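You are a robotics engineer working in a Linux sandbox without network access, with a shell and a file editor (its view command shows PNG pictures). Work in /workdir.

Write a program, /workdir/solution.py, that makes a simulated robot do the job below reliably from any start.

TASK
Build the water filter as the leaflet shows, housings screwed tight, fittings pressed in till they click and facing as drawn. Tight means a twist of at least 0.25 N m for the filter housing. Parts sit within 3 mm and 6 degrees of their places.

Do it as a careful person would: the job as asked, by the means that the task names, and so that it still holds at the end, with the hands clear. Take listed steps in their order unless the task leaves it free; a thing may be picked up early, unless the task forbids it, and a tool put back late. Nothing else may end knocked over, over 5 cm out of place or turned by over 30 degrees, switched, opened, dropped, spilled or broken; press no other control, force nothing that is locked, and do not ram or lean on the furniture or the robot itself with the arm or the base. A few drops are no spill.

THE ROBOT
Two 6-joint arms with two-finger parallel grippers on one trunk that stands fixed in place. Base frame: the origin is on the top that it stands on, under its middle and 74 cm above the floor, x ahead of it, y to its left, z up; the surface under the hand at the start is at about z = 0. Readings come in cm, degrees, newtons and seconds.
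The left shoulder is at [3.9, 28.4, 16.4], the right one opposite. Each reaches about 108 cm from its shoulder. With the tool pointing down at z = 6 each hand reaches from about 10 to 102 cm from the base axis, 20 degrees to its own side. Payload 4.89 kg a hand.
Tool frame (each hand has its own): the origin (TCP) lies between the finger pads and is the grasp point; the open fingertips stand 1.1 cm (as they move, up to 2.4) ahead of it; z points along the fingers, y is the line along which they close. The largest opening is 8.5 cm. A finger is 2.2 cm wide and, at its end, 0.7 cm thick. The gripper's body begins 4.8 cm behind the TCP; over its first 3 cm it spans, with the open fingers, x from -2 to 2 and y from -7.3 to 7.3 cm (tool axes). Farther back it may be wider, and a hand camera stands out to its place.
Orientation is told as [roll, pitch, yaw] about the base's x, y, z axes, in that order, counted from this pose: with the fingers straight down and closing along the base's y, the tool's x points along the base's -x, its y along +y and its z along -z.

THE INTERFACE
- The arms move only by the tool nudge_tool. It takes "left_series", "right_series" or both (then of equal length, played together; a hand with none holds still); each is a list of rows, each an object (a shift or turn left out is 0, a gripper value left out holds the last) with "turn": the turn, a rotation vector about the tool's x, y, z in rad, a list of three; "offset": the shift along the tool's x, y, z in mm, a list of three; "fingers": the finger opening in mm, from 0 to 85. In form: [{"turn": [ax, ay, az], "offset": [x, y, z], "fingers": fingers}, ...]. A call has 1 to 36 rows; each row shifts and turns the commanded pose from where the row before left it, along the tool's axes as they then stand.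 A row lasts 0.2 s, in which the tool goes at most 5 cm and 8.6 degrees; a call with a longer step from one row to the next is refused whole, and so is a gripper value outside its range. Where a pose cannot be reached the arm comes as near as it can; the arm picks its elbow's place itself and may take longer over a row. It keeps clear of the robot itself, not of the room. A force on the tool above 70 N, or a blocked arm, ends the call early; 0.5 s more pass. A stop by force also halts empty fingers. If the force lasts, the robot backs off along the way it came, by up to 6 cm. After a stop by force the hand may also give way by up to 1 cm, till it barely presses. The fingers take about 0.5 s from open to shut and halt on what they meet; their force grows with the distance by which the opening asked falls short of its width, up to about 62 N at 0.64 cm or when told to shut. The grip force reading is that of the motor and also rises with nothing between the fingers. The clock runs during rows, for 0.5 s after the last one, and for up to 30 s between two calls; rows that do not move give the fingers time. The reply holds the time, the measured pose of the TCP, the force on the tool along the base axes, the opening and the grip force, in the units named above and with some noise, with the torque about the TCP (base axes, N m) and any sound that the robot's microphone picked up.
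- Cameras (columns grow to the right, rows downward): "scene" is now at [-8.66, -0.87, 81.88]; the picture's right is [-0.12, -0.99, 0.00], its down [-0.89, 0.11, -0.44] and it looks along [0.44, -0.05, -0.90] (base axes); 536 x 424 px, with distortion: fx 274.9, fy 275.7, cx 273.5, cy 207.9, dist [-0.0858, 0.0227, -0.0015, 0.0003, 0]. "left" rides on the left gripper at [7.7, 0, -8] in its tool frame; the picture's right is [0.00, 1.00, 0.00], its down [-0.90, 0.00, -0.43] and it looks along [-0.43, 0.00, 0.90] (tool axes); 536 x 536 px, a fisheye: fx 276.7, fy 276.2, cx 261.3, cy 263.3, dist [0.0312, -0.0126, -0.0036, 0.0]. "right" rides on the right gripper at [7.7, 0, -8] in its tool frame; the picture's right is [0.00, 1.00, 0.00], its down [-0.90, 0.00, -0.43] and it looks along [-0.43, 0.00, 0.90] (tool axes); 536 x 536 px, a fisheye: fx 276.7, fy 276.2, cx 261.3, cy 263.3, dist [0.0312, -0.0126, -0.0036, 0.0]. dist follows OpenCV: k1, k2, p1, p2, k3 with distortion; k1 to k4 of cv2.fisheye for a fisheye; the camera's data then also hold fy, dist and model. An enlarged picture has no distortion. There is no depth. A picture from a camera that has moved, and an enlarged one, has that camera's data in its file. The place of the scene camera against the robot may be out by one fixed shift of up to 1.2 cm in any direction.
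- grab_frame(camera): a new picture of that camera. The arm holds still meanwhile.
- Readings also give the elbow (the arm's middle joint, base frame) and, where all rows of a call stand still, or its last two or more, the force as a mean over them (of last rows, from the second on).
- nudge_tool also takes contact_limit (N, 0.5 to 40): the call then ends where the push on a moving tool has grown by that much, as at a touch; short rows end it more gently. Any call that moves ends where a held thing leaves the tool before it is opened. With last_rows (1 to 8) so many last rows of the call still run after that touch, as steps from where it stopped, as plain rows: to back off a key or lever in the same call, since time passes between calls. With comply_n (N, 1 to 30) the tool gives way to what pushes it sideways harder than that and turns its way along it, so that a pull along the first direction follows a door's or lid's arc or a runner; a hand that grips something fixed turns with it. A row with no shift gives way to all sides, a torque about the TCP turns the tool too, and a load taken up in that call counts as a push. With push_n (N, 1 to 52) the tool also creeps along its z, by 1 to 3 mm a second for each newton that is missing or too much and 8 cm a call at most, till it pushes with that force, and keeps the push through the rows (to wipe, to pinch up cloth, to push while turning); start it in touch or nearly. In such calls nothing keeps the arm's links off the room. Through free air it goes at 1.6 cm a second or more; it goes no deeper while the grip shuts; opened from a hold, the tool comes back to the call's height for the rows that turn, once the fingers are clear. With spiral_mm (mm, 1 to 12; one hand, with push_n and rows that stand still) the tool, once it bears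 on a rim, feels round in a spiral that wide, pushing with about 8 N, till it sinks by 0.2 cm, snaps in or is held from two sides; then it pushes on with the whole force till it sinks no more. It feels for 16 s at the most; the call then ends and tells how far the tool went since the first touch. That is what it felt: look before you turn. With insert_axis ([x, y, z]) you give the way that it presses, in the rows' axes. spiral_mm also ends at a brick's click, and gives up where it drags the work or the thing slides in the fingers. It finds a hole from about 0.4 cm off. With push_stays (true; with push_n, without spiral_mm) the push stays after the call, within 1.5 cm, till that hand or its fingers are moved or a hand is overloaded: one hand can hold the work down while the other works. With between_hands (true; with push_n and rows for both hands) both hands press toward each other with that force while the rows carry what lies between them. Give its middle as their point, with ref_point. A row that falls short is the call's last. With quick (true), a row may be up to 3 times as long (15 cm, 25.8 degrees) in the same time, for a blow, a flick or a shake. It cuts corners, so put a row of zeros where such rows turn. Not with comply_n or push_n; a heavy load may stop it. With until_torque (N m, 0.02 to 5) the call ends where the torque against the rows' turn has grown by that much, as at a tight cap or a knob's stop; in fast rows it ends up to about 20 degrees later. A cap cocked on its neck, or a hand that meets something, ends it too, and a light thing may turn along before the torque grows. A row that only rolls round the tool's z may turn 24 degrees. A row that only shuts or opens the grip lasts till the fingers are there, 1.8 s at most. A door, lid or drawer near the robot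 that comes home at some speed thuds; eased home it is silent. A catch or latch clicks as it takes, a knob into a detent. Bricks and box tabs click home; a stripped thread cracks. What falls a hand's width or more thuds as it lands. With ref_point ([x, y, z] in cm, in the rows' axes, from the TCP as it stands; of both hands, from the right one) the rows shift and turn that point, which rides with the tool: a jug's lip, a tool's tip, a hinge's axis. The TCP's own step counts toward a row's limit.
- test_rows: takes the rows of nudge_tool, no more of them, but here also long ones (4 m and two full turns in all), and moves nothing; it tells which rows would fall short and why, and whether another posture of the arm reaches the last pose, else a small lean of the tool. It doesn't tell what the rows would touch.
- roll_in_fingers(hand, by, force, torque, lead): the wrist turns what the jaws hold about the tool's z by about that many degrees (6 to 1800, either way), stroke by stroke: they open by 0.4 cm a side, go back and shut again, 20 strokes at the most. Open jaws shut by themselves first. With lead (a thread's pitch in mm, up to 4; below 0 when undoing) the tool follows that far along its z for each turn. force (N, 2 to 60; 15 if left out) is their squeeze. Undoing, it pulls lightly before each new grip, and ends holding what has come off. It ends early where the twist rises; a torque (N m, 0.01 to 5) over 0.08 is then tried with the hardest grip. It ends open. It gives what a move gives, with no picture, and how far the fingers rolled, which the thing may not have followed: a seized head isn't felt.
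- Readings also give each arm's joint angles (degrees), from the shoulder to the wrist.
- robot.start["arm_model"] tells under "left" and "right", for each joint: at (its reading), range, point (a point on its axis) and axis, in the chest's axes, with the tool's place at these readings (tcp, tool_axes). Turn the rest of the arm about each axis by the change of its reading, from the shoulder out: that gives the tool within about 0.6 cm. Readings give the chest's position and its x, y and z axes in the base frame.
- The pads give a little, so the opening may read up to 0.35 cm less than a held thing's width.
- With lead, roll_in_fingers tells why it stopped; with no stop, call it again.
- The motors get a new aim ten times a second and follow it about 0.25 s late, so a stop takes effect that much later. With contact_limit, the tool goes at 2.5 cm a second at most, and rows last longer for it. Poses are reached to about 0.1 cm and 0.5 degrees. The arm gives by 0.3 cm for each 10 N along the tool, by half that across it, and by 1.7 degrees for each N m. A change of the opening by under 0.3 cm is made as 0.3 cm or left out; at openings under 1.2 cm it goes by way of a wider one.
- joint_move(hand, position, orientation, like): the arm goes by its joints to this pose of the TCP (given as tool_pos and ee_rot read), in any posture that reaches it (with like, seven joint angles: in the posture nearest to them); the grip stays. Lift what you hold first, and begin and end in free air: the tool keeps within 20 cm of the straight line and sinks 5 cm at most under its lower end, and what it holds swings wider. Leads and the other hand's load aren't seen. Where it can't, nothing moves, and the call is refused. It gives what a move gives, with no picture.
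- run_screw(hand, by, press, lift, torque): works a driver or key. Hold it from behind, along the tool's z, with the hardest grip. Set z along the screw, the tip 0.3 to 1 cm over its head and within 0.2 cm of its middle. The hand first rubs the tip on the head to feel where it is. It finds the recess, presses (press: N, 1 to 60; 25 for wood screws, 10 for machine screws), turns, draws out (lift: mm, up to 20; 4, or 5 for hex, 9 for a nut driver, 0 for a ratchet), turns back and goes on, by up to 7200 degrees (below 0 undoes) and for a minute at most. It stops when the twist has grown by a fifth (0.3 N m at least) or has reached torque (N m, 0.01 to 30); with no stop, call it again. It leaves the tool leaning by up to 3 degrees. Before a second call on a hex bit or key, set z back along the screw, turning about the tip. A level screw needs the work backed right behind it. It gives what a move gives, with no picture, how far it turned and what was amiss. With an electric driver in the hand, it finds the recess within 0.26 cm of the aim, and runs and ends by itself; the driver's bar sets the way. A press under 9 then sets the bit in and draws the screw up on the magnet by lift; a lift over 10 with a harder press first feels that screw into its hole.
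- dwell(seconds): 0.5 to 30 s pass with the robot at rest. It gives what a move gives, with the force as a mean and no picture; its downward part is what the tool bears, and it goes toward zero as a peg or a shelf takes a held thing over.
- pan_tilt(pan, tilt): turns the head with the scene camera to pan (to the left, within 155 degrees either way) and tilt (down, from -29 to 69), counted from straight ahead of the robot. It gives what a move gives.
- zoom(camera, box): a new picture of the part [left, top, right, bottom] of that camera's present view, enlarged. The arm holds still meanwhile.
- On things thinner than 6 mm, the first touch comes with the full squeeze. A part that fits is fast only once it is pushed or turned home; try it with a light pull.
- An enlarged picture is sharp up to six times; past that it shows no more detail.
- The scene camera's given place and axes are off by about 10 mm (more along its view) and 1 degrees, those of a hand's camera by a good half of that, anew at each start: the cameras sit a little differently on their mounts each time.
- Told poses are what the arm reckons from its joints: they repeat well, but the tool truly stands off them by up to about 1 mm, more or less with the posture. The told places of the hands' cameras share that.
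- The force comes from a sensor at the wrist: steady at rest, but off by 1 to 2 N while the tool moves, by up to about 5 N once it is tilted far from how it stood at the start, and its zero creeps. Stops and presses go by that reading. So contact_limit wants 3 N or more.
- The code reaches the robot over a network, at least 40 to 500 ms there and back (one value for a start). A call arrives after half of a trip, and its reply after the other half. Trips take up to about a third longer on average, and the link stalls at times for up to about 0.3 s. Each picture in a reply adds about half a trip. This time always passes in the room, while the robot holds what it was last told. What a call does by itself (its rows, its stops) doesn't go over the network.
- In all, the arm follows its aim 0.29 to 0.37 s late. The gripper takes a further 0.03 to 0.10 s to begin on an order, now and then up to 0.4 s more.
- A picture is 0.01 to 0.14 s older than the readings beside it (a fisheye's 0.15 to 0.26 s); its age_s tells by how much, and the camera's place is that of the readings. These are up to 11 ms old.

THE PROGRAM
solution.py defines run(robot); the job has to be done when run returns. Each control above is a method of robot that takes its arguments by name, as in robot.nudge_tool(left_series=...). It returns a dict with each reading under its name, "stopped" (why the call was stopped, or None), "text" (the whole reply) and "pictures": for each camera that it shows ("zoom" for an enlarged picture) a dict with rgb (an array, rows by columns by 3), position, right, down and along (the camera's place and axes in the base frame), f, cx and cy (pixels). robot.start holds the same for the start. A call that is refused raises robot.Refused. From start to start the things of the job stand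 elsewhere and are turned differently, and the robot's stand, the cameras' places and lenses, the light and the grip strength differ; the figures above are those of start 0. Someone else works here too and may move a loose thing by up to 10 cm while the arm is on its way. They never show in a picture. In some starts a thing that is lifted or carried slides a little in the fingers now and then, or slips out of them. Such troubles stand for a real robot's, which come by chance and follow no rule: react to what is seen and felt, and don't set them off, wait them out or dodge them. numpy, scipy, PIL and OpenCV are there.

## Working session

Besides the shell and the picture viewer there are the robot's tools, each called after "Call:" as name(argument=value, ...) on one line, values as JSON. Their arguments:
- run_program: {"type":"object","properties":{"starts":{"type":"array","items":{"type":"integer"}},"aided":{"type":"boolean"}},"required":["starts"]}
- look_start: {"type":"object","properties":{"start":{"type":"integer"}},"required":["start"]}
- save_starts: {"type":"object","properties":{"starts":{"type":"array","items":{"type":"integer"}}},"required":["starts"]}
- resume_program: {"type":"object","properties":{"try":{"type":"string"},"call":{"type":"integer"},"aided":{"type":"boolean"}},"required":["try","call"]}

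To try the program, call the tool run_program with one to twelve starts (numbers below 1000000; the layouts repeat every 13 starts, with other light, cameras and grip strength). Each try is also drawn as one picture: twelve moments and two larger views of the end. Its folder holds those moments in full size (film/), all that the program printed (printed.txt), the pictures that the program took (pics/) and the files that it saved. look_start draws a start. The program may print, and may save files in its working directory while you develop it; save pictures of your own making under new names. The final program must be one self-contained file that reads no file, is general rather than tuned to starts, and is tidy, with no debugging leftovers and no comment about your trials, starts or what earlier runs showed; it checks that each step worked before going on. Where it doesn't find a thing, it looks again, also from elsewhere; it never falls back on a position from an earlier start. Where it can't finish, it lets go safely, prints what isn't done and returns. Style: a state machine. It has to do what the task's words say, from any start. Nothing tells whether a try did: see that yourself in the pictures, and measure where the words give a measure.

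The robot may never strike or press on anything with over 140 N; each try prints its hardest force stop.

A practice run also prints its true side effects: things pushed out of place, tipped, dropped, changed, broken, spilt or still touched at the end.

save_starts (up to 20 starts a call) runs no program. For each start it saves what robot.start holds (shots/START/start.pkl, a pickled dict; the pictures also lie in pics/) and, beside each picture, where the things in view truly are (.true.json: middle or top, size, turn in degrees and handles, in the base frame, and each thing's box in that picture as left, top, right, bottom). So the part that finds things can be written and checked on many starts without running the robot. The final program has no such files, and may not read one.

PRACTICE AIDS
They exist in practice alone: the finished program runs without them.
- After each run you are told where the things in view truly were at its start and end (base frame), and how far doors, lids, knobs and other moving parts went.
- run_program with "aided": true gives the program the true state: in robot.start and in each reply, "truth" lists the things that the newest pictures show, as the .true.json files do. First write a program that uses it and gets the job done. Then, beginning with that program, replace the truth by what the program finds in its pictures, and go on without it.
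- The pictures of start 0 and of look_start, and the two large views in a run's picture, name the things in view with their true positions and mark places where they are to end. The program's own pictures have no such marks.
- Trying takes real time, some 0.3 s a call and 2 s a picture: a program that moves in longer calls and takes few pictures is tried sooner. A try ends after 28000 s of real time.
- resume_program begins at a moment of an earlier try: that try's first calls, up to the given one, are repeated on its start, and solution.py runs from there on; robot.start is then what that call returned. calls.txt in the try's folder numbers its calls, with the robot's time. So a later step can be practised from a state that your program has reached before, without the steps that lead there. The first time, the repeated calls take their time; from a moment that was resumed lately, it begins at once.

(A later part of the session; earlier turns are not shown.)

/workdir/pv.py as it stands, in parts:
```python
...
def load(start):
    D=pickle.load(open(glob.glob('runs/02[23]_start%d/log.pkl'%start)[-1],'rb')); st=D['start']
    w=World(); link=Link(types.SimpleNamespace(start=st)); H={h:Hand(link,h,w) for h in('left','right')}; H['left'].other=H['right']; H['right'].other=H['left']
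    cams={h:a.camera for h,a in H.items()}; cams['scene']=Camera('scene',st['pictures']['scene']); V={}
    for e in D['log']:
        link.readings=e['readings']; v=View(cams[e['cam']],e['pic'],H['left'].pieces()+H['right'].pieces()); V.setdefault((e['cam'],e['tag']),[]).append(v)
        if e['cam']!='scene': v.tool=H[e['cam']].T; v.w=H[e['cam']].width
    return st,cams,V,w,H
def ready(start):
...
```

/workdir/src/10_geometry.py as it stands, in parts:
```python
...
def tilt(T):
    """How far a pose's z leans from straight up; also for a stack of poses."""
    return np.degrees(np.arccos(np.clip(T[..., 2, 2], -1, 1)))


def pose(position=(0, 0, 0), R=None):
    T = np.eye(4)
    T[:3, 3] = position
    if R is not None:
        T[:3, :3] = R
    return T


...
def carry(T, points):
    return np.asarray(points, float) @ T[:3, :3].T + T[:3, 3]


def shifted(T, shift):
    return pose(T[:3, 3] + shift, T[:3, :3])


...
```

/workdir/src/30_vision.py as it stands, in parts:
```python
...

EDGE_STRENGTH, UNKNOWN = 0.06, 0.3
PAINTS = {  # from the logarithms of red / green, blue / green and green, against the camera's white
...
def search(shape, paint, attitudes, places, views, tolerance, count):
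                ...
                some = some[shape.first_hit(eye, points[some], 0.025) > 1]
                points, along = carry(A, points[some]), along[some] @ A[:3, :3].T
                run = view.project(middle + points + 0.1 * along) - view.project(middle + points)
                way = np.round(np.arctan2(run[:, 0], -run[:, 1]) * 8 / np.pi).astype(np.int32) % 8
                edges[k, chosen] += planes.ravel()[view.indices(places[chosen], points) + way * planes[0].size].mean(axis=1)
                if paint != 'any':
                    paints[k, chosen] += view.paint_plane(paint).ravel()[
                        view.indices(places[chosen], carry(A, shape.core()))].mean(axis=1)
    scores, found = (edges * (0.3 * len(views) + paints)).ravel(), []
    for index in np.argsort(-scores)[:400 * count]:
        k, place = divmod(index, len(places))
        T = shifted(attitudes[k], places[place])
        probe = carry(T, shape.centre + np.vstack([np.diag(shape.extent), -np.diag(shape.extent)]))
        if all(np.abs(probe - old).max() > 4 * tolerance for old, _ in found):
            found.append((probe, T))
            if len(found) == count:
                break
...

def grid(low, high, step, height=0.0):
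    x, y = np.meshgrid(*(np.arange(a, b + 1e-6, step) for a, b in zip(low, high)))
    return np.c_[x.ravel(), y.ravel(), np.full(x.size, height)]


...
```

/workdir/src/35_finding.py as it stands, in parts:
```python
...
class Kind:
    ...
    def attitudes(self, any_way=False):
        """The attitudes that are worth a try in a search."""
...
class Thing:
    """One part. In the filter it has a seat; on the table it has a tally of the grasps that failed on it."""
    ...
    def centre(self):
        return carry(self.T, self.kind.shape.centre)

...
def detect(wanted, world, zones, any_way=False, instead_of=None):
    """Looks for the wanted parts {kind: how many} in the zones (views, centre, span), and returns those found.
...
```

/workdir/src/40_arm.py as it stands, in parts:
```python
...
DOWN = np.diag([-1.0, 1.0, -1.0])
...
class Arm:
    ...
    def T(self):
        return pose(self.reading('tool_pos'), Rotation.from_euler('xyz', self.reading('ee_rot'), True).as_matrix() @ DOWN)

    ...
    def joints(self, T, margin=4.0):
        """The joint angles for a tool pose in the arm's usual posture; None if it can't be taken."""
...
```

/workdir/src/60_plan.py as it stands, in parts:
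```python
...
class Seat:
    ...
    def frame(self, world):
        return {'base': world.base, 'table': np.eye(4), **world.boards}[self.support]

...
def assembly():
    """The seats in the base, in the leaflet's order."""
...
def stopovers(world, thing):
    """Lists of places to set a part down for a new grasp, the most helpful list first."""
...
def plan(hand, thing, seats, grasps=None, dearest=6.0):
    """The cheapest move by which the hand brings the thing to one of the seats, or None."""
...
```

```bash
cd /workdir && cat src/50_motion.py src/60_plan.py
```

```text
# ------------------------------------------------------------------------ moving among things

MAST = Shape([tube((0, 0, 0), (0, 0, 5), 5.0), tube((-3.5, 0, 10), (-11, 0, 80), 3.0)], [box((-8, -2.5, 4), (3, 2.5, 13))])
WAY_MARGIN, LINK_MARGIN = 1.3, 2.0
CLEAR_SIGHT = turn(Y, -12) @ Z


class Trouble(Exception):
    """A step did not go as planned."""


def share_in_sight(eye, shape, T, bodies):
    points = carry(T, shape.skin()[::max(1, len(shape.skin()) // 24), :3])
    hidden = np.zeros(len(points), bool)
    for other, place in bodies:
        back = inverse(place)
        hidden |= other.first_hit(carry(back, eye), carry(back, points)) < 0.98
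    return 1 - hidden.mean()


class World:
    """What is known about the table: the filter base, the boards, the parts, and the room around."""

    def __init__(self):
        self.base, self.boards, self.things, self.room = None, {}, [], []

    def bodies(self, *without):
        fixed = [(BOARDS[side], T) for side, T in self.boards.items()] + [(BASE, self.base)]
        return fixed + [thing.body for thing in self.things if thing not in without]

    def move_base(self, T):
        """Takes a new pose for the base, and with it for the parts that sit in it."""
        for thing in self.things:
            if thing.seat:
                thing.T = T @ inverse(self.base) @ thing.T
        self.base = T

    def set_room(self, leaflet):
        """Shuts off the leaflet's stand, and what lies well beyond the leaflet and the boards."""
        left, right = max(self.boards['left'][1, 3] + 27, 56), self.boards['right'][1, 3] - 45
        walls = [box((-50, left, 0), (100, 120, 150)), box((-50, -120, 0), (100, right, 150)),
                 box((leaflet[0, 3] + 18, -120, 0), (120, 120, 150))]
        self.room = [(Shape(boxes=walls), np.eye(4)), (Shape(boxes=[box((-1, -22.5, -2), (16, 22.5, 31))]), leaflet)]


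class Hand(Arm):
    """An arm that finds its own way among the things, with or without a load."""

    def __init__(self, link, side, world):
        super().__init__(link, side)
        self.world, self.other = world, None
        self.held, self.grip = None, None

    def link_gaps(self, poses, margin=4):
        """How far the arm keeps from the room and the robot at each pose; None if one can't be taken."""
        hull, links, own = Gripper.at(WIDEST).hull, [], []
        for T, gripper in zip(poses, posed(hull, poses)):
            q = self.joints(T, margin)
            if q is None:
                return None
            bones = self.bones(q)
            links.append(np.vstack([bone_balls(bones[2:]), gripper]))
            own.append(min(bone_gap(gripper, bones[:3] + bones[4:5]), bone_gap(bone_balls(bones[5:]), bones[:3])))
        links = np.array(links)
        links_only = gaps(links[:, :-len(hull)], self.world.bodies(self.held)).min(axis=1)
        room = gaps(links, self.world.room + [(MAST, np.eye(4))] + self.other.solids(), table=False).min(axis=1)
        return np.minimum(np.minimum(own, links_only), room)

    def can_take(self, poses):
        found = self.link_gaps(poses, 10)
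        return found is not None and found.min() >= LINK_MARGIN

    def tool_gaps(self, poses, opening, load=None, without=()):
        """How far the gripper and its load (thing, pose in the tool's frame) keep from the things."""
        balls = Gripper.at(opening).balls
        if load is not None:
            balls, without = np.vstack([balls, posed(load[0].kind.shape.skin(), [load[1]])[0]]), (*without, load[0])
        return gaps(posed(balls, poses), self.world.bodies(*without) + self.world.room).min(axis=1)

    def routes(self, A, B, opening, load=None):
        """Clear ways from A to B, the low ones first, each as the poses of its rows."""
        ends = self.tool_gaps([A, B], opening, load)
        link_ends = self.link_gaps([A, B])
        link_need = min(LINK_MARGIN, link_ends.min() - 0.3) if link_ends is not None else LINK_MARGIN
        low, high = sorted((A[2, 3], B[2, 3]))
        heights = [h for h in np.r_[np.arange(low + 3, high, 4), high + np.array([0, 2.5, 5, 8, 12, 16, 21, 27])] if h < 50]
        vias = [[]] + [[shifted(T, Z * (h - T[2, 3])) for T in (A, B) if T[2, 3] < h] for h in heights]
        for h in (max(high, 24), max(high, 34), 42):
            rise = [shifted(T, Z * max(h - T[2, 3], 0)) for T in (A, B)]
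            vias += [[rise[0]] + [shifted(T, X * (x - T[0, 3])) for T in rise] + [rise[1]] for x in (32, 40)]
        for via in vias:
            stops = [A] + via + [B]
            legs = [self.line(a, b) for a, b in zip(stops, stops[1:])]
            if any(leg is None for leg in legs):
                continue
            poses = sum(legs, [])
            places = np.array(poses)[:, :3, 3]
            need = np.minimum(WAY_MARGIN, np.minimum(*(gap - 0.1 + 0.2 * np.linalg.norm(places - T[:3, 3], axis=1)
                                                       for gap, T in zip(ends, (A, B)))))
            free = self.tool_gaps(poses, opening, load)
            if (free < need).any():
                continue
            links = self.link_gaps(poses)
            if links is not None and links.min() >= link_need:
                strides = np.clip(1.3 * np.minimum(free, links + 0.5), 1.5, ROW_SHIFT)
                rows, start = [], A
                for leg in legs:
                    rows += paced(start, leg, strides[:len(leg)])
                    start, strides = leg[-1], strides[len(leg):]
                yield rows

    def route(self, A, B, opening, load=None):
        return next(self.routes(A, B, opening, load), None)

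    def travel(self, T, opening=None, rest=1):
        """Goes to T by a clear way. Returns False, without moving, if there is none."""
        load = (self.held, self.grip) if self.held else None
        for rows in itertools.islice(self.routes(self.aim, T, max(opening or 0, self.width), load), 4):
            probe = [rows[k] for k in np.unique(np.linspace(0, len(rows) - 1, ROWS_PER_CALL).round().astype(int))]
            if 'fall short' not in self.link.call('test_rows', **{self.side + '_series': self.rows(probe)})['text']:
                self.expect_free(self.play(rows + [T] * rest, opening))
                return True
        return False

    def picture(self, point, width):
        """An enlarged picture of what lies round the point."""
        box = self.camera.box_around(self.T @ CAMERA_MOUNT, point, width)
        reply = self.link.call('zoom', camera=self.side, box=box)
        return View(self.camera, reply['pictures']['zoom'], self.pieces() + self.other.pieces())

    def look(self, point, distance, width, earlier=(), subject=None):
        """Goes where the point shows from another side than in the earlier views, and takes a picture.

        With a subject (shape, pose, bodies around it), it prefers places from which little of that is hidden."""
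        before, now, offers = [unit(point - view.eye) for view in earlier], self.q, []
        for lean, count in ((0, 1), (18, 6), (34, 12)):
            for azimuth in np.arange(count) * 360 / count:
                sight = turn(Z, azimuth) @ turn(Y, lean) @ -Z
                eye = point - distance * sight
                worth = min([angle(sight, old) for old in before] + [45]) if before else -lean
                if subject:
                    worth += 70 * share_in_sight(eye, *subject)
                for roll in range(0, 360, 45):
                    R = turn(Z, roll) @ DOWN
                    R = swing(R @ CLEAR_SIGHT, sight) @ R
                    T = pose(eye - R @ CAMERA_MOUNT[:3, 3], R)
                    q = self.joints(T, 10)
                    if q is not None:
                        offers.append((0.07 * np.abs(q - now).max() + 0.1 * angle(R[:, 2], -Z) - worth, len(offers), T))
        for _, _, T in sorted(offers):
            if self.tool_gaps([T], self.width)[0] > 2.5 and self.can_take([T]) and self.travel(T, rest=2):
                return self.picture(point, width)
        return None

    @staticmethod
    def expect_free(reply):
        if reply['stopped'] or 'out of reach' in reply['text']:
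            raise Trouble(f"the move ended early ({reply['stopped'] or 'out of reach'})")


# ------------------------------------------------------------------- choosing grasps and places

STEEPEST, APPROACH, LIFT = 72, 3.0, 3.2
ANY_LEAN, BITES = (0, 15, 30, 38, 45, 52, 60, 75, 90), (0.15, 0.4, 0.8, 1.2)


def pinch(point, closing, width, line, leans=ANY_LEAN, bites=BITES, cost=0.0):
    """Where the pads may bear on a part: along the line through the point. The tool leans from the
    part's axis by one of the leans, and its fingertips pass the point by one of the bites."""
    return np.array(point, float), closing, width, line, leans, bites, cost


PINCHES = {
    GASKET: [pinch((0, 2.32, 0.35), Y, 0.72, 0.15 * Z, [0], [0.24])],
    CARTRIDGE: [pinch((0, 0, z), Y, 3.3, 1.3 * Z, cost=cost) for z, cost in ((7.2, 0), (5.5, 0.1))],
    PLUG: [pinch((0, 0, 1.75), Y, 1.58, 0.55 * Z, bites=(0.0, 0.2, 0.45)),
           pinch((0, 0, 0.95), Y, 2.98, 0.15 * Z, (0, 30, 45, 60, 75, 90, 105, 120, 135), (0.25, 0.5), 0.3)],
    HOUSING: [pinch((0, 0, z), Y, 5.3, 1.3 * Z, leans, cost=cost) for z, leans, cost in
              ((8.2, ANY_LEAN, 0), (6.0, ANY_LEAN, 0.1), (1.5, (120, 135, 150), 0.3))],
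    GAUGE: [pinch(DIAL, X, 1.7, 1.2 * Z, (0, 15, 30), (0.4, 0.9)), pinch(DIAL, Y, 3.78, 0.8 * X, cost=0.2)],
    ELBOW: [pinch((0, 0, 2.9), Y, 2.0, 1.0 * Z, ANY_LEAN + (105, 120)),
            pinch((1.04, 0, 3.03), X, 4.08, 0.55 * Z, ANY_LEAN + (105, 120), (0.25, 0.5), 0.2)],
    KNOB: [pinch((0, 0, 1.2), Y, 2.44, 0.65 * Z, ANY_LEAN + (120, 135), (0.15, 0.4, 0.65))],
    COLLAR: [pinch((0, 0, 0.55), Y, 3.3, 0.4 * Z, (0, 10, 20, 45), (0.15, 0.35))],
    SPOUT: [pinch((0.55, 0, 13.6), Y, 1.0, 1.2 * Z, (0, 15), [1.2]), pinch((0, 0, 9), X, 1.0, 1.3 * Z, (45, 60), cost=0.5)]}


class Grasp:
    """The tool's pose in a part's frame, the width between the pads there, and how poor the hold is."""

    _known = {}

    def __init__(self, G, width, cost):
        self.G, self.width, self.cost = G, width, cost
        self.lean = 180 - tilt(G)

    @classmethod
    def all_of(cls, kind):
        if kind.shape not in cls._known:
            cls._known[kind.shape] = [grasp for each in PINCHES[kind.shape] for grasp in cls.of_pinch(kind, *each)]
        return cls._known[kind.shape]

    @classmethod
    def of_pinch(cls, kind, point, closing, width, line, leans, bites, cost):
        body = np.vstack([kind.shape.skin()[:, :3], kind.shape.creases()[:, :3]])
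        contact, length = point + np.linspace(-1, 1, 21)[:, None] * line, 2 * np.linalg.norm(line)
        leans = sorted({sign * lean for lean in leans for sign in ([1] if kind.is_round else [1, -1])})
        for lean, bite, side, y in itertools.product(leans, bites, (0, -0.55, 0.55), (closing, -closing)):
            z = turn(closing, lean) @ -Z
            G = pose(point + side * np.cross(y, z) + (bite - fingertip(width)) * z, np.array([np.cross(y, z), y, z]).T)
            local = carry(inverse(G), contact)
            held = length * np.mean((np.abs(local[:, 0]) < 0.95) & (local[:, 2] < fingertip(width) - 0.05))
            if ((lean or not side) and held >= min(0.65, 0.75 * length)
                    and Gripper.at(width + 0.4).shape.distance(carry(inverse(G), body)).min() > 0.13):
                yield cls(G, width, cost + 0.5 * max(0, 1 - held / min(length, 2.0)) + 0.2 * abs(side))


class Seat:
    """A place for a part, on the base, a board or the table.

    The part meets the seat's mouth at the height `mouth` over its place. It has to come down straight
    from the height `shaft` on, and the fingers bring it down to the height `landing` with that force."""

    def __init__(self, name, kind, support, T, mouth, shaft=0.0, landing=0.0, force=5.0, any_yaw=None):
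        self.name, self.kind, self.support, self.T = name, KINDS[kind], support, T
        self.mouth, self.shaft, self.landing, self.force = mouth, max(shaft, mouth), landing, force
        self.any_yaw = self.kind.is_round if any_yaw is None else any_yaw

    def frame(self, world):
        return {'base': world.base, 'table': np.eye(4), **world.boards}[self.support]

    def stances(self):
        """The poses on the support that put a part in this seat."""
        middle = pose(self.T[:3, 3] if tilt(self.T) < 1 else carry(self.T, self.kind.shape.centre))
        return middle @ SPINS @ inverse(middle) @ self.T if self.any_yaw else self.T[None]


def assembly():
    """The seats in the base, in the leaflet's order."""
    def stage(kind, z, mouth, **more):
        return [Seat(f'{kind.format(colour)} at the {colour} dot', kind.format(colour), 'base', pose((x, 0, z)), mouth, **more)
                for colour, x in STAGES.items()]

    def fitting(kind, port, z, mouth, yaw=0, **more):
        return [Seat(kind, kind, 'base', flat_pose(*PORTS[port], yaw, z), mouth, **more)]

    return (stage('gasket', SLAB_TOP, 1.8, landing=2.0, force=4) + stage('{} cartridge', SLAB_TOP, 1.8, force=8)
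            + stage('plug', 10.9, 0.8, force=22) + stage('housing', 3.68, 1.32, shaft=9.6, landing=0.95, force=6)
            + fitting('gauge', 'gauge', 3.4, 1.2, -90) + fitting('elbow', 'elbow', 3.4, 1.2, 180)
            + fitting('knob', 'knob', 3.84, 1.21) + fitting('collar', 'spout', SLAB_TOP, 1.4)
            + fitting('spout', 'spout', 3.0, 1.6))


HOLDERS = [Seat('holder', kind, side, pose(place), mouth, any_yaw=True) for kind, side, place, mouth in (
    ('plug', 'left', (-0.2, -7.8, 1.2), 0.8), ('plug', 'left', (-0.2, 0, 1.2), 0.8), ('plug', 'left', (-0.2, 7.8, 1.2), 0.8),
    ('elbow', 'right', (-7.8, 6, 1.4), 1.2), ('gauge', 'right', (-7.8, 0, 1.4), 1.2), ('spout', 'right', (-0.5, 7.2, 1.0), 2.6))]
STEADY = {GASKET: [[STANDING]], COLLAR: [[STANDING]], PLUG: [[(41, 0), (-41, 0)]],
          GAUGE: [[LYING, (90, 180)]], ELBOW: [[(90, 90), (90, -90)]], SPOUT: [[(90, 90), (90, -90)]],
          **dict.fromkeys((CARTRIDGE, HOUSING, KNOB), [[STANDING], [LYING, (-90, 0)]])}


def stopovers(world, thing):
    """Lists of places to set a part down for a new grasp, the most helpful list first."""
    kind, bodies = thing.kind, world.bodies(thing)
    taken = [other.body for other in world.things]
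    yield [seat for seat in HOLDERS if seat.kind is kind and clash((kind.shape, seat.frame(world) @ seat.T), taken) < 0.02]
    places = grid((20, -42), (52, 42), 2, 1.0)
    room = gaps(np.pad(places, ((0, 0), (0, 1))), bodies + world.room, 8, table=False)
    worth, spots = room - 0.08 * np.linalg.norm(places - (38, 0, 0), axis=1), []
    for k in np.argsort(-worth):
        if (room[k] > 3 and np.linalg.norm(places[k] - thing.centre) > 6 and len(spots) < 4
                and all(np.linalg.norm(places[k] - spot) > 9 for spot in spots)):
            spots.append(places[k] * (1, 1, 0))
    for rests in STEADY[kind.shape]:
        yield [Seat('table', kind.name, 'table', shifted(kind.resting(turn(Y, lean) @ turn(Z, spin)), spot), 0.0, any_yaw=True)
               for lean, spin in rests for spot in spots]


class Move:
    """How a hand takes a thing, which stands at `source`, and in which pose on a seat's support it leaves it."""

    def __init__(self, cost, hand, grasp, source, opening, seat, target):
        self.cost, self.hand, self.grasp, self.source, self.opening = cost, hand, grasp, source, opening
        self.seat, self.target = seat, target


def lean_cost(poses):
    lean = 180 - tilt(poses)
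    return np.where(lean < STEEPEST, 0.5 * (lean / 40) ** 2, np.inf)


def crowding(poses, opening, bodies):
    """How badly the gripper is hemmed in at each pose; infinite where it would touch something."""
    gripper = Gripper.at(opening)
    free = gaps(posed(gripper.balls, poses), bodies, 1.5)
    short = np.clip(1 - free / np.where(gripper.on_pad, 0.5, 1.2), 0, None)
    cost = 1.2 * short.max(axis=1) ** 2 + 0.02 * (short ** 2).sum(axis=1)
    return np.where((free > np.where(gripper.on_pad, 0.06, 0.25)).all(axis=1), cost, np.inf)


def station(hand, thing, poses, width, opening, rise, shunned=()):
    """The best of the tool poses at which to take or leave a thing: (cost, index); the index is None if none will do.

    The open hand comes or goes along its own axis, the shut one straight up by `rise`."""
    bodies = hand.world.bodies(thing) + hand.world.room
    cost = lean_cost(poses) + 0.0008 * np.degrees(np.arccos(np.clip(poses[:, :3, 0] @ hand.aim[:3, 0], -1, 1)))
    for P in shunned:
        cost = cost + 1.5 * (np.abs(poses[:, :3, :3] - P[:3, :3]).max(axis=(1, 2)) < 0.45)
    worst = np.zeros(len(poses))
    for jaws, back, up in ((opening, 0, 0), (width, 0, 0), (opening, APPROACH / 2, 0), (opening, APPROACH, 0),
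                           (width, 0, rise / 3), (width, 0, 2 * rise / 3), (width, 0, rise)):
        left = np.flatnonzero(np.isfinite(cost + worst))
        if len(left):
            worst[left] = np.maximum(worst[left], crowding([raised(backed(P, back), up) for P in poses[left]], jaws, bodies))
    for k in np.argsort(cost + worst):
        if not np.isfinite(cost[k] + worst[k]):
            break
        if all(hand.can_take([P]) for P in (poses[k], backed(poses[k], APPROACH), raised(poses[k], rise))):
            return cost[k] + worst[k], k
    return np.inf, None


def plan(hand, thing, seats, grasps=None, dearest=6.0):
    """The cheapest move by which the hand brings the thing to one of the seats, or None."""
    sources, offers, takes, best = thing.stances(), [], {}, None
    targets = {seat: raised_all(seat.frame(hand.world) @ seat.stances(), seat.landing) for seat in seats}
    for grasp, seat in itertools.product(grasps or Grasp.all_of(thing.kind), seats):
        offers.append((grasp.cost + lean_cost(sources @ grasp.G).min(), lean_cost(targets[seat] @ grasp.G).min(), grasp, seat))
    for at_source, at_target, grasp, seat in sorted(offers, key=lambda offer: offer[0] + offer[1]):
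        if at_source + at_target > dearest:
            break
        for spare, penalty in ((1.6, 0), (0.8, 0.3)):
            if (grasp, spare) not in takes:
                takes[grasp, spare] = station(hand, thing, sources @ grasp.G, grasp.width, grasp.width + spare, LIFT, thing.failed)
        (cost, source), spare = min(((takes[grasp, spare][0] + penalty, takes[grasp, spare][1]), spare)
                                    for spare, penalty in ((1.6, 0), (0.8, 0.3)))
        if grasp.cost + cost + at_target < dearest:
            more, target = station(hand, thing, targets[seat] @ grasp.G, grasp.width, grasp.width + LET_GO,
                                   seat.shaft - seat.landing + 1.5)
            if grasp.cost + cost + more < dearest:
                best = Move(grasp.cost + cost + more, hand, grasp, sources[source], grasp.width + spare, seat, seat.stances()[target])
                dearest = best.cost - 0.15
    return best


def raised_all(poses, height):
    return pose(Z * height) @ poses


LET_GO = 0.7
```

```bash
cd /workdir && cat pv.py t7.py t10.py t3.py exp/e15.py tt.py; ls exp cache
```

```text
# offline: survey data -> views
from ov import *
import types
STARTS=[13,14,15,16,17,18,19,20,21,22,23,24,25,27]
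def load(start):
    D=pickle.load(open(glob.glob('runs/02[23]_start%d/log.pkl'%start)[-1],'rb')); st=D['start']
    w=World(); link=Link(types.SimpleNamespace(start=st)); H={h:Hand(link,h,w) for h in('left','right')}; H['left'].other=H['right']; H['right'].other=H['left']
    cams={h:a.camera for h,a in H.items()}; cams['scene']=Camera('scene',st['pictures']['scene']); V={}
    for e in D['log']:
        link.readings=e['readings']; v=View(cams[e['cam']],e['pic'],H['left'].pieces()+H['right'].pieces()); V.setdefault((e['cam'],e['tag']),[]).append(v)
        if e['cam']!='scene': v.tool=H[e['cam']].T; v.w=H[e['cam']].width
    return st,cams,V,w,H
def ready(start):
    st,cams,V,w,H=load(start); R=pickle.load(open('cache/cal%d.pkl'%start,'rb'))
    for h in H: cams[h].fix=R['fix'+h]; cams[h].white=R['white'+h]; w.boards[h]=R['board'+h]
    w.base=R['baseleft']
    if 'leaflet' not in R:
        v=V['scene','scene'][3]; C=search(LEAFLET,'any',[flat_pose(0,0,y)@pose(R=turn(Y,30)) for y in range(-30,31,3)],grid((44,-35),(72,35),.9),[v],.7,6)
        C=[fit(LEAFLET,T,[v],[.8,.4,.2],(2,2,.3,.5,3,5)) for T in C]; R['leaflet']=shifted(max(C,key=lambda T:agreement(LEAFLET,T,[v],reach=.2)[0]),w.base[:3,3]-R['scene_base'][:3,3]); pickle.dump(R,open('cache/cal%d.pkl'%start,'wb'))
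    w.set_room(R['leaflet']); return st,V,w,H
from pv import *
def tk(n): return 'plug' if 'plug' in n else n.split()[0]+' cartridge' if 'cartridge' in n else n.split()[-1]
for s in [int(a) for a in sys.argv[1:]]:
    st,V,w,H=ready(s); t0=time.time()
    zones=[(V[h,'zone'],carry(w.boards[h],[3,0,0]),21) for h in H]+[(V['left','base'],np.array([38,0,0]),16)]
    F=detect({k:k.count for k in KINDS.values()},w,zones); out=[]
    for o in F:
        d=[(np.linalg.norm(o.centre-t['centre']),t) for t in st['truth'] if tk(t['name'])==o.kind.name]; d=min(d,key=lambda p:p[0]) if d else None
        dt=0 if d is None else angle(o.T[:3,2],Z)-d[1].get('tilt',0)
        if o.kind.reversible: dt=min(abs(dt),abs(180-abs(dt)))
        bad=d is not None and (d[0]>.5 or abs(dt)>12)
        out.append('%s%.0f%s'%(o.kind.name[:3],100*o.score,'(BAD %.1f/%d)'%(d[0],dt) if bad else '?' if d is None else ''))
    print(s,'%.0fs'%(time.time()-t0),' '.join(out),'MISSING',[k.name for k in KINDS.values() if sum(o.kind is k for o in F)<k.count],flush=True)
    pickle.dump([(o.kind.name,o.T,o.score) for o in F],open('cache/things%d.pkl'%s,'wb'))
from pv import *
ims=[]
for s in (13,14,21,24):
    st,V,w,H=ready(s); F=[Thing(KINDS[n],T,sc) for n,T,sc in pickle.load(open('cache/things%d.pkl'%s,'rb'))]; w.things=F; k=KINDS['plug']; vs=V['left','zone']
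    t=[t for t in st['truth'] if 'plug' in t['name'] and min(np.linalg.norm(o.centre-t['centre']) for o in F)>1][0]; c=np.array(t['centre']); print(s,c,t.get('tilt'),carry(inverse(w.boards['left']),c))
    known=w.bodies(); P=resting_places(k,w,vs,c,2); O=[k.refine(T,vs,known) for T in search(k.shape,k.paint,k.attitudes(),P,vs,k.tolerance,10)]
    O.sort(key=lambda o:-agreement(PLUG,o.T,vs,known,k.tint)[0])
    for o in O[:3]: print('  ',show(o.T),'%.2f'%o.score,np.array(agreement(PLUG,o.T,vs,known,k.tint)),'%.2f'%clash(o.body,known))
    ims+=[draw(v,[O[0].body],crop=(c,7,250)) for v in vs]
sheet(ims,6,'v/a.png')
from pv import *
ims=[]
for s in STARTS[int(sys.argv[1]):int(sys.argv[2])]:
    st,cams,V,w,H=load(s); vs=V['scene','scene']; t=time.time(); b=[t for t in st['truth'] if 'base' in t['name']][0]
    C=search(BASE,'any',[flat_pose(0,0,y) for y in range(0,360,4)],grid((15,-22),(48,22),.7),vs[:1],.5,6)
    C=[fit(BASE,T,vs[:1],[.5,.3,.15],(1,1,.01,.01,.01,5)) for T in C]; sc=[agreement(BASE,T,vs[:1],reach=.12)[0] for T in C]; B=C[np.argmax(sc)]
    print(s,'base',show(B),b['centre'],b['yaw'],np.sort(sc)[::-1].round(2),'%.1f'%(time.time()-t)); t=time.time(); items=[(BASE,B)]
    for v,sg in ((vs[1],1),(vs[2],-1)):
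        C=search(BOARD,'wood',[flat_pose(0,0,y) for y in range(-44,46,4)],grid((22,14),(52,48),.8)*(1,sg,1),[v],.6,4)
        C=[fit(BOARD,T,[v],[.6,.3,.15],(1,1,.01,.01,.01,5)) for T in C]; sc=[agreement(BOARD,T,[v],reach=.15)[0]*painted(BOARD,T,[v],'wood') for T in C]; T=C[np.argmax(sc)]; items.append((BOARD,T))
        print('  board',show(T),np.sort(sc)[::-1].round(2),'%.1f'%(time.time()-t)); t=time.time()
    v=vs[3]; C=search(LEAFLET,'any',[flat_pose(0,0,y)@pose(R=turn(Y,30)) for y in range(-30,31,3)],grid((44,-35),(72,35),.9),[v],.7,6)
    C=[fit(LEAFLET,T,[v],[.8,.4,.2],(2,2,.3,.5,3,5)) for T in C]; sc=[agreement(LEAFLET,T,[v],reach=.2)[0] for T in C]; T=C[np.argmax(sc)]; items.append((LEAFLET,T))
    print('  leaflet',show(T),np.sort(sc)[::-1].round(2),'%.1f'%(time.time()-t)); ims.append(draw(v,items,scale=.7))
sheet(ims,4,'v/a.png')
import pickle,time
def run(robot):
    t0=time.time(); log=[]; w=World(); link=Link(robot); hands={h:Hand(link,h,w) for h in('left','right')}
    hands['left'].other=hands['right']; hands['right'].other=hands['left']
    call=link.call
    def logged(tool,**k):
        r=call(tool,**k)
        if tool=='zoom': log.append(dict(cam=k['camera'],box=k['box'],pic=r['pictures']['zoom'],tag=tag[0],readings={k:v for k,v in link.readings.items() if k not in('pictures','truth')}))
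        return r
    link.call=logged; tag=['scene']
    TT=robot.start['truth']; b=[t for t in TT if 'base' in t['name']][0]; w.base=flat_pose(*b['centre'][:2],b['yaw'])
    g=sorted([t['centre'] for t in TT if 'gasket' in t['name']],key=lambda c:c[1])[1]
    c=[t['centre'] for t in TT if 'collar' in t['name']]; c=c[0] if c else [29.2,-45,0]
    zones={'left':np.array([g[0]+10,g[1],2]),'right':np.array([c[0]+10,c[1]+7.5,2])}
    w.room=[(Shape(boxes=[box((56,-60,0),(90,60,12)),box((61,-60,0),(90,60,28)),box((73,-60,0),(90,60,100)),box((-50,max(g[1]+27,56),0),(100,90,100)),box((23,-60,0),(60,60,19))]),np.eye(4))]
    sp=robot.start['pictures']['scene']; cam=Camera('scene',sp)
    for p,wd in(((30,0,2),66),((38,30,1),66),((38,-30,1),66),((62,0,12),90)): link.call('zoom',camera='scene',box=cam.box_around(told_pose(sp),np.array(p,float),wd))
    for h,a in hands.items():
        a.travel(pose([42,30*a.outward,40],DOWN),5)
    for h,a in hands.items():
        vs=[]; tag[0]='base'
        for k in range(3): vs.append(a.look(carry(w.base,[0,0,3]),42,40,vs))
        tag[0]='pad'; a.picture(carry(a.T,[0,0,.5]),10); vs=[]; tag[0]='zone'
        for k in range(3): vs.append(a.look(zones[h],46,44,vs))
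        a.travel(pose([42,36*a.outward,40],DOWN))
    st=dict(robot.start)
    pickle.dump(dict(start=st,log=log),open('log.pkl','wb')); print('real',round(time.time()-t0))
import json,glob
def truth(s):
    T={}
    for f in sorted(glob.glob(f'/workdir/shots/{s}/pics/*.true.json')):
        for t in json.load(open(f))['things']: T[(t['name'],tuple(t['centre']))]=t
    return list(T.values())
if __name__=='__main__':
  for s in range(13):
    print(s,' '.join('%s%s(%.0f,%.0f,%.1f)'%((t['name'].split()[0][:2] if 'cartridge' in t['name'] and 'plug' not in t['name'] else t['name'].split()[-1][:2].upper()),'/%d'%t['tilt'] if t.get('tilt') else '',*t['centre'])+('y%d'%t['yaw'] if 'base' in t['name'] else '') for t in truth(s) if 'gasket' not in t['name']))
cache:
cal13.pkl
cal14.pkl
cal15.pkl
cal16.pkl
cal17.pkl
cal18.pkl
cal19.pkl
cal20.pkl
cal21.pkl
cal22.pkl
cal23.pkl
cal24.pkl
cal25.pkl
cal27.pkl
o0.txt
o1.txt
things13.pkl
things14.pkl
things15.pkl
things16.pkl
things17.pkl
things18.pkl
things19.pkl
things20.pkl
things21.pkl
things22.pkl
things23.pkl
things24.pkl
things25.pkl
things27.pkl

exp:
base.py
d0.py
d1.py
d2.py
e1.py
e10.py
e11.py
e12.py
e13.py
e14.py
e15.py
e2.py
e3.py
e4.py
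e5.py
e6.py
e7.py
e8.py
e9.py
h1.py
```

```bash
cd /workdir && python3 tt.py | head -60
```

```text
0 BA(28,-3,2.5)y160 wh(44,31,5.3) PL/56(50,39,1.4) bl(35,31,5.3) PL(37,25,2.2) gr(40,37,5.3) PL(39,18,2.2) CO(29,-43,2.3) HO(45,-27,6.0) HO(45,-36,6.0) HO/90(46,-45,3.7) EL/90(36,-22,1.4) GA/90(31,-28,1.9)
1 BA(32,-1,2.5)y-142 wh(44,28,5.3) PL(37,36,2.4) bl(45,23,5.3) PL/41(51,32,1.2) gr(42,38,5.3) PL(37,21,2.4) CO(29,-43,2.3) HO/90(44,-27,3.7) HO/90(41,-36,3.7) HO/104(49,-45,3.6) EL/123(48,-34,1.9) GA/90(31,-38,1.9)
2 BA(28,-1,2.5)y-36 wh(49,25,5.3) PL(43,36,2.2) bl(42,18,5.3) PL(43,25,2.2) gr/90(37,45,1.6) PL(48,36,2.2) CO(29,-43,2.3) HO/90(47,-25,3.7) HO/90(47,-36,3.7) HO/90(49,-45,3.7) EL(29,-28,3.5) GA/90(30,-37,1.9)
3 BA(25,-2,2.5)y-146 wh(47,28,5.3) PL(40,33,2.2) bl(44,21,5.3) PL(37,27,2.4) gr/90(46,45,1.7) PL/10(37,21,2.2) CO(30,-41,2.3) HO/90(46,-24,3.7) HO(46,-34,6.0) HO/90(47,-46,3.7) EL/90(32,-27,1.9) GA(30,-33,4.4)
4 BA(26,-8,2.5)y-11 wh(47,26,5.3) PL/9(36,27,2.2) bl/90(42,47,1.6) PL(45,21,2.2) gr(41,34,5.3) PL(42,28,2.2) CO(29,-43,2.3) HO/90(43,-19,2.7) HO/80(50,-35,3.5) HO/90(48,-43,3.7) EL/90(31,-26,1.9) GA/90(36,-47,1.9)
5 BA(32,-6,2.5)y-160 wh(46,25,5.3) PL(37,35,2.4) bl(46,16,5.3) PL(44,37,2.2) gr(49,37,5.3) PL(38,20,2.4) CO(30,-42,2.3) HO(46,-27,6.0) HO/90(48,-35,3.7) HO/90(44,-46,3.7) EL/90(32,-28,1.9) GA/90(33,-35,1.9)
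6 BA(25,-6,2.5)y161 wh(39,28,5.3) PL(34,40,2.2) bl(38,21,5.3) PL(33,29,2.4) gr(34,34,5.3) PL(32,24,2.2) CO(24,-43,2.3) HO/90(33,-45,3.7) HO/90(38,-27,3.7) HO/90(43,-43,3.7) EL/90(40,-34,1.9) GA/90(27,-27,1.9)
7 BA(26,-0,2.5)y-179 wh(44,17,5.3) PL(39,30,2.2) bl(46,23,5.3) PL/7(50,40,1.2) gr(47,30,5.3) PL/122(36,14,1.2) HO/90(46,-26,3.7) HO(45,-36,6.0) HO/90(48,-44,3.7) EL/90(29,-28,1.9) GA/90(40,-38,1.9) SP/1(37,-32,9.6)
8 BA(31,5,2.5)y19 wh(49,48,5.3) PL/10(37,48,2.2) bl/90(47,21,1.7) PL/10(37,37,2.2) gr(43,43,5.3) PL(43,35,2.2) CO(29,-33,2.3) HO/90(48,-3,2.7) HO(44,-25,6.0) HO/90(47,-36,3.7) EL/90(31,-17,1.9) GA/90(29,-23,1.9)
9 BA(26,-3,2.5)y-39 wh(48,28,5.3) PL(39,31,2.2) bl(43,20,5.3) PL(37,26,2.2) gr(44,40,5.3) PL/7(50,34,1.2) CO(29,-43,2.3) HO/90(44,-25,3.7) HO/90(48,-33,3.7) HO/90(48,-44,3.7) EL/90(34,-23,1.4) GA/90(41,-44,1.9)
10 BA(32,-2,2.5)y-20 wh(45,25,5.3) PL(40,37,2.2) bl/90(42,7,1.7) PL/8(50,28,1.2) gr(38,20,5.3) PL/7(50,36,1.2) CO(32,-47,2.3) HO/90(44,-29,3.7) HO(48,-39,6.0) HO/100(54,-49,3.4) EL/90(35,-33,1.9) GA/90(33,-28,1.9)
11 BA(24,-3,2.5)y22 wh(41,36,5.3) PL(36,37,2.2) bl(41,27,5.3) PL/41(40,20,1.2) gr(34,24,5.3) PL/8(38,46,1.2) CO(24,-38,2.3) HO(40,-22,6.0) HO(40,-30,6.0) HO/90(36,-40,3.7) EL(24,-23,3.5) GA(24,-30,4.4)
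12 BA(29,6,2.5)y-32 wh(47,41,5.3) PL(36,41,2.2) bl(40,27,5.3) PL(42,48,2.2) gr(47,28,5.3) PL(42,42,2.2) CO(30,-35,2.3) HO(45,-19,6.0) HO/90(49,-29,3.7) HO/90(42,-37,3.7) EL/90(34,-12,0.9) GA/90(33,-20,1.9)
```

```bash
cd /workdir && python3 - <<'EOF'
import re
p='src/30_vision.py'; s=open(p).read()
a=s.index("    scores, found = (edges * (0.3 * len(views) + paints)).ravel(), []")
b=s.index("def grid(low, high")
new='''    scores, found, tried = edges * (0.3 * len(views) + paints), [], np.zeros(len(places), int)
    probes = np.array([carry(A, shape.centre + np.vstack([np.diag(shape.extent), -np.diag(shape.extent)])) for A in attitudes])
    while len(found) < count and scores.max() > 0:
        k, best = np.unravel_index(scores.argmax(), scores.shape)
        found.append(shifted(attitudes[k], places[best]))
        apart = places - places[best]
        near = np.flatnonzero(np.abs(apart).max(axis=1) <= 4 * tolerance)
        scores[:, near] *= np.abs(probes[:, None] + apart[near, None] - probes[k]).max(axis=(2, 3)) > 4 * tolerance
        tried += np.linalg.norm(apart, axis=1) < 8 * tolerance
        scores[:, tried >= TRIES_PER_PLACE] = 0
    return found


'''
s=s[:a]+new+s[b:]
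s=s.replace("EDGE_STRENGTH, UNKNOWN = 0.06, 0.3","EDGE_STRENGTH, UNKNOWN, TRIES_PER_PLACE = 0.06, 0.3, 6")
open(p,'w').write(s)
EOF
cat ov.py | head -20
cat > t11.py <<'EOF'
from pv import *
for s in [int(a) for a in sys.argv[1:]]:
    st,V,w,H=ready(s); t0=time.time(); k=KINDS['plug']
    w.things=[Thing(KINDS[n],T,sc) for n,T,sc in pickle.load(open('cache/things%d.pkl'%s,'rb')) if n!='plug']
    zones=[(V[h,'zone'],carry(w.boards[h],[3,0,0]),21) for h in H]+[(V['left','base'],np.array([38,0,0]),16)]
    F=detect({k:3},w,zones)
    print(s,'%.0fs'%(time.time()-t0),[(round(o.score,2),round(min(np.linalg.norm(o.centre-t['centre']) for t in st['truth'] if 'plug' in t['name']),2),round(tilt(o.T))) for o in F],flush=True)
EOF
python3 t11.py 13 14 21 24 25
```

```text
# offline helpers: load the program's modules, draw overlays
import glob,pickle,time,json,os,sys
for _f in sorted(glob.glob('/workdir/src/*.py')): exec(compile(open(_f).read(),_f,'exec'))
def draw(view,items,scale=1.5,g=.65,crop=None):
    im=view.rgb[...,::-1]; im=(255*np.clip(im/np.percentile(im,99.7),0,1)**g).astype(np.uint8)
    o=np.zeros(2)
    if crop is not None:
        u=view.project(np.array(crop[0],float)); h=crop[1]/2*view.f/np.linalg.norm(view.eye-crop[0]); scale=crop[2]/2/h; o=u-h
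        im=cv2.warpAffine(im,np.array([[scale,0,-o[0]*scale],[0,scale,-o[1]*scale]]),(crop[2],crop[2]),flags=cv2.INTER_CUBIC)
    else:
        im=cv2.warpAffine(im,np.array([[scale,0,0],[0,scale,0.]]),(int(im.shape[1]*scale),int(im.shape[0]*scale)),flags=cv2.INTER_CUBIC)
    for it in items:
        ol=Outline(view,it[0],it[1])
        for u,s in zip(view.project(carry(it[1],ol.points)),ol.side):
            cv2.circle(im,tuple(np.round((u-o)*scale*8).astype(int)),8,(it[2] if len(it)>2 else (0,0,255) if s else (0,255,255)),-1,cv2.LINE_AA,3)
    return im
def sheet(ims,cols,out):
    h=max(i.shape[0] for i in ims); w=max(i.shape[1] for i in ims)
    ims=[np.pad(i,((0,h-i.shape[0]),(0,w-i.shape[1]),(0,0))) for i in ims]
    while len(ims)%cols: ims.append(np.zeros_like(ims[0]))
13 7s [(np.float64(0.88), np.float64(0.28), 0), (np.float64(0.86), np.float64(0.26), 6), (np.float64(0.73), np.float64(0.47), 47)]
14 7s [(np.float64(0.92), np.float64(0.13), 5), (np.float64(0.89), np.float64(0.11), 5), (np.float64(0.88), np.float64(0.14), 39)]
21 9s [(np.float64(0.92), np.float64(0.09), 0), (np.float64(0.89), np.float64(0.16), 10), (np.float64(0.84), np.float64(0.17), 6)]
24 7s [(np.float64(0.89), np.float64(0.09), 5), (np.float64(0.88), np.float64(0.11), 39), (np.float64(0.88), np.float64(0.09), 5)]
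25 9s [(np.float64(0.91), np.float64(0.06), 5), (np.float64(0.91), np.float64(0.09), 4), (np.float64(0.91), np.float64(0.09), 0)]
```

```bash
cd /workdir && export OMP_NUM_THREADS=1 OPENBLAS_NUM_THREADS=1 && (nohup python3 t7.py 13 14 21 24 25 15 16 17 18 19 20 22 23 27 > cache/o0.txt 2>&1 &) ; cat > t12.py <<'EOF'
# offline: simulate the whole assembly with the planner
from pv import *
def show_move(m): 
    P=m.source@m.grasp.G; Q=m.seat.frame(m.hand.world)@m.target@m.grasp.G
    return '%s c%.1f lean %d/%d g%d z%.1f w%.1f->%s'%(m.hand.side[0],m.cost,180-tilt(P),180-tilt(Q),m.grasp.lean,m.grasp.G[2,3],m.grasp.width,m.seat.name if m.seat.support!='base' else '')
def park(h):
    h.link.readings=dict(h.link.readings); T=pose((50,38*h.outward,46),DOWN); q=h.joints(T)
    h.link.readings[h.side+'_tool_pos']=T[:3,3]; h.link.readings[h.side+'_ee_rot']=[0,0,0]; h.link.readings[h.side+'_joint angles']=np.insert(q,2,0); h.aim=T
for s in [int(a) for a in sys.argv[1:]]:
    st,V,w,H=ready(s); w.things=[Thing(KINDS[n],T,sc) for n,T,sc in pickle.load(open('cache/things%d.pkl'%s,'rb'))]
    for h in H.values(): park(h)
    print('==',s,s%13,flush=True)
    for seat in assembly():
        t0=time.time(); line=''
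        for attempt in range(4):
            free=[t for t in w.things if t.kind is seat.kind and not t.seat]
            if not free: line+=' none'; break
            ms=[(plan(h,t,[seat]),t) for t in free for h in sorted(H.values(),key=lambda h:-h.outward*t.centre[1])[:1]]; ms=[m for m in ms if m[0]]
            if not ms:
                ms=[(plan(h,t,[seat]),t) for t in free for h in sorted(H.values(),key=lambda h:-h.outward*t.centre[1])[1:]]; ms=[m for m in ms if m[0]]
            if not ms:
                for t in free:
                    for seats in stopovers(w,t):
                        ms=[(plan(h,t,seats),t) for h in H.values() if seats]; ms=[m for m in ms if m[0]]
                        if ms: break
                    if ms: break
            if not ms: line+=' STUCK'; t=free[0]; t.T=w.base@seat.T; t.seat=seat; break
            m,t=min(ms,key=lambda m:m[0].cost); line+=' [%d] '%tilt(t.T)+show_move(m); t.T=m.seat.frame(w)@m.target
            if m.seat is seat: t.seat=seat; break
        print('  %-10s %.0fs%s'%(seat.kind.name[:9],time.time()-t0,line),flush=True)
EOF
timeout 550 python3 t12.py 15
```

```text
== 15 2
  gasket     1s [0] l c0.9 lean 0/0 g0 z2.6 w0.7->
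  gasket     1s [0] l c1.0 lean 0/0 g0 z2.6 w0.7->
  gasket     1s [0] r c0.9 lean 0/0 g0 z2.6 w0.7->
  white car  0s [0] l c0.0 lean 0/0 g0 z8.3 w3.3->
  black car  0s [0] l c0.0 lean 0/0 g0 z8.3 w3.3->
  green car  0s [89] l c1.4 lean 45/45 g45 z8.6 w3.3->
  plug       1s [0] l c0.1 lean 0/0 g0 z3.7 w1.6->
  plug       0s [4] l c0.1 lean 4/0 g0 z3.7 w1.6->
  plug       0s [8] l c0.1 lean 8/0 g0 z3.7 w1.6->
  housing    5s [89] r c1.6 lean 37/52 g52 z8.7 w5.3->
  housing    5s [89] r c1.6 lean 32/59 g59 z6.6 w5.3->
  housing    2s [89] r c2.1 lean 32/59 g59 z5.9 w5.3->
  gauge      4s [90] r c2.4 lean 45/45 g45 z5.3 w3.8->holder [0] r c1.7 lean 38/37 g38 z5.3 w3.8->
  elbow      1s [0] r c0.7 lean 15/15 g14 z4.7 w2.0->
  knob       2s [95] r c2.0 lean 50/44 g45 z2.8 w2.4->
  collar     1s [0] r c1.3 lean 9/9 g10 z2.6 w3.3->
  spout      0s [0] r c0.1 lean 0/0 g0 z14.8 w1.0->
```

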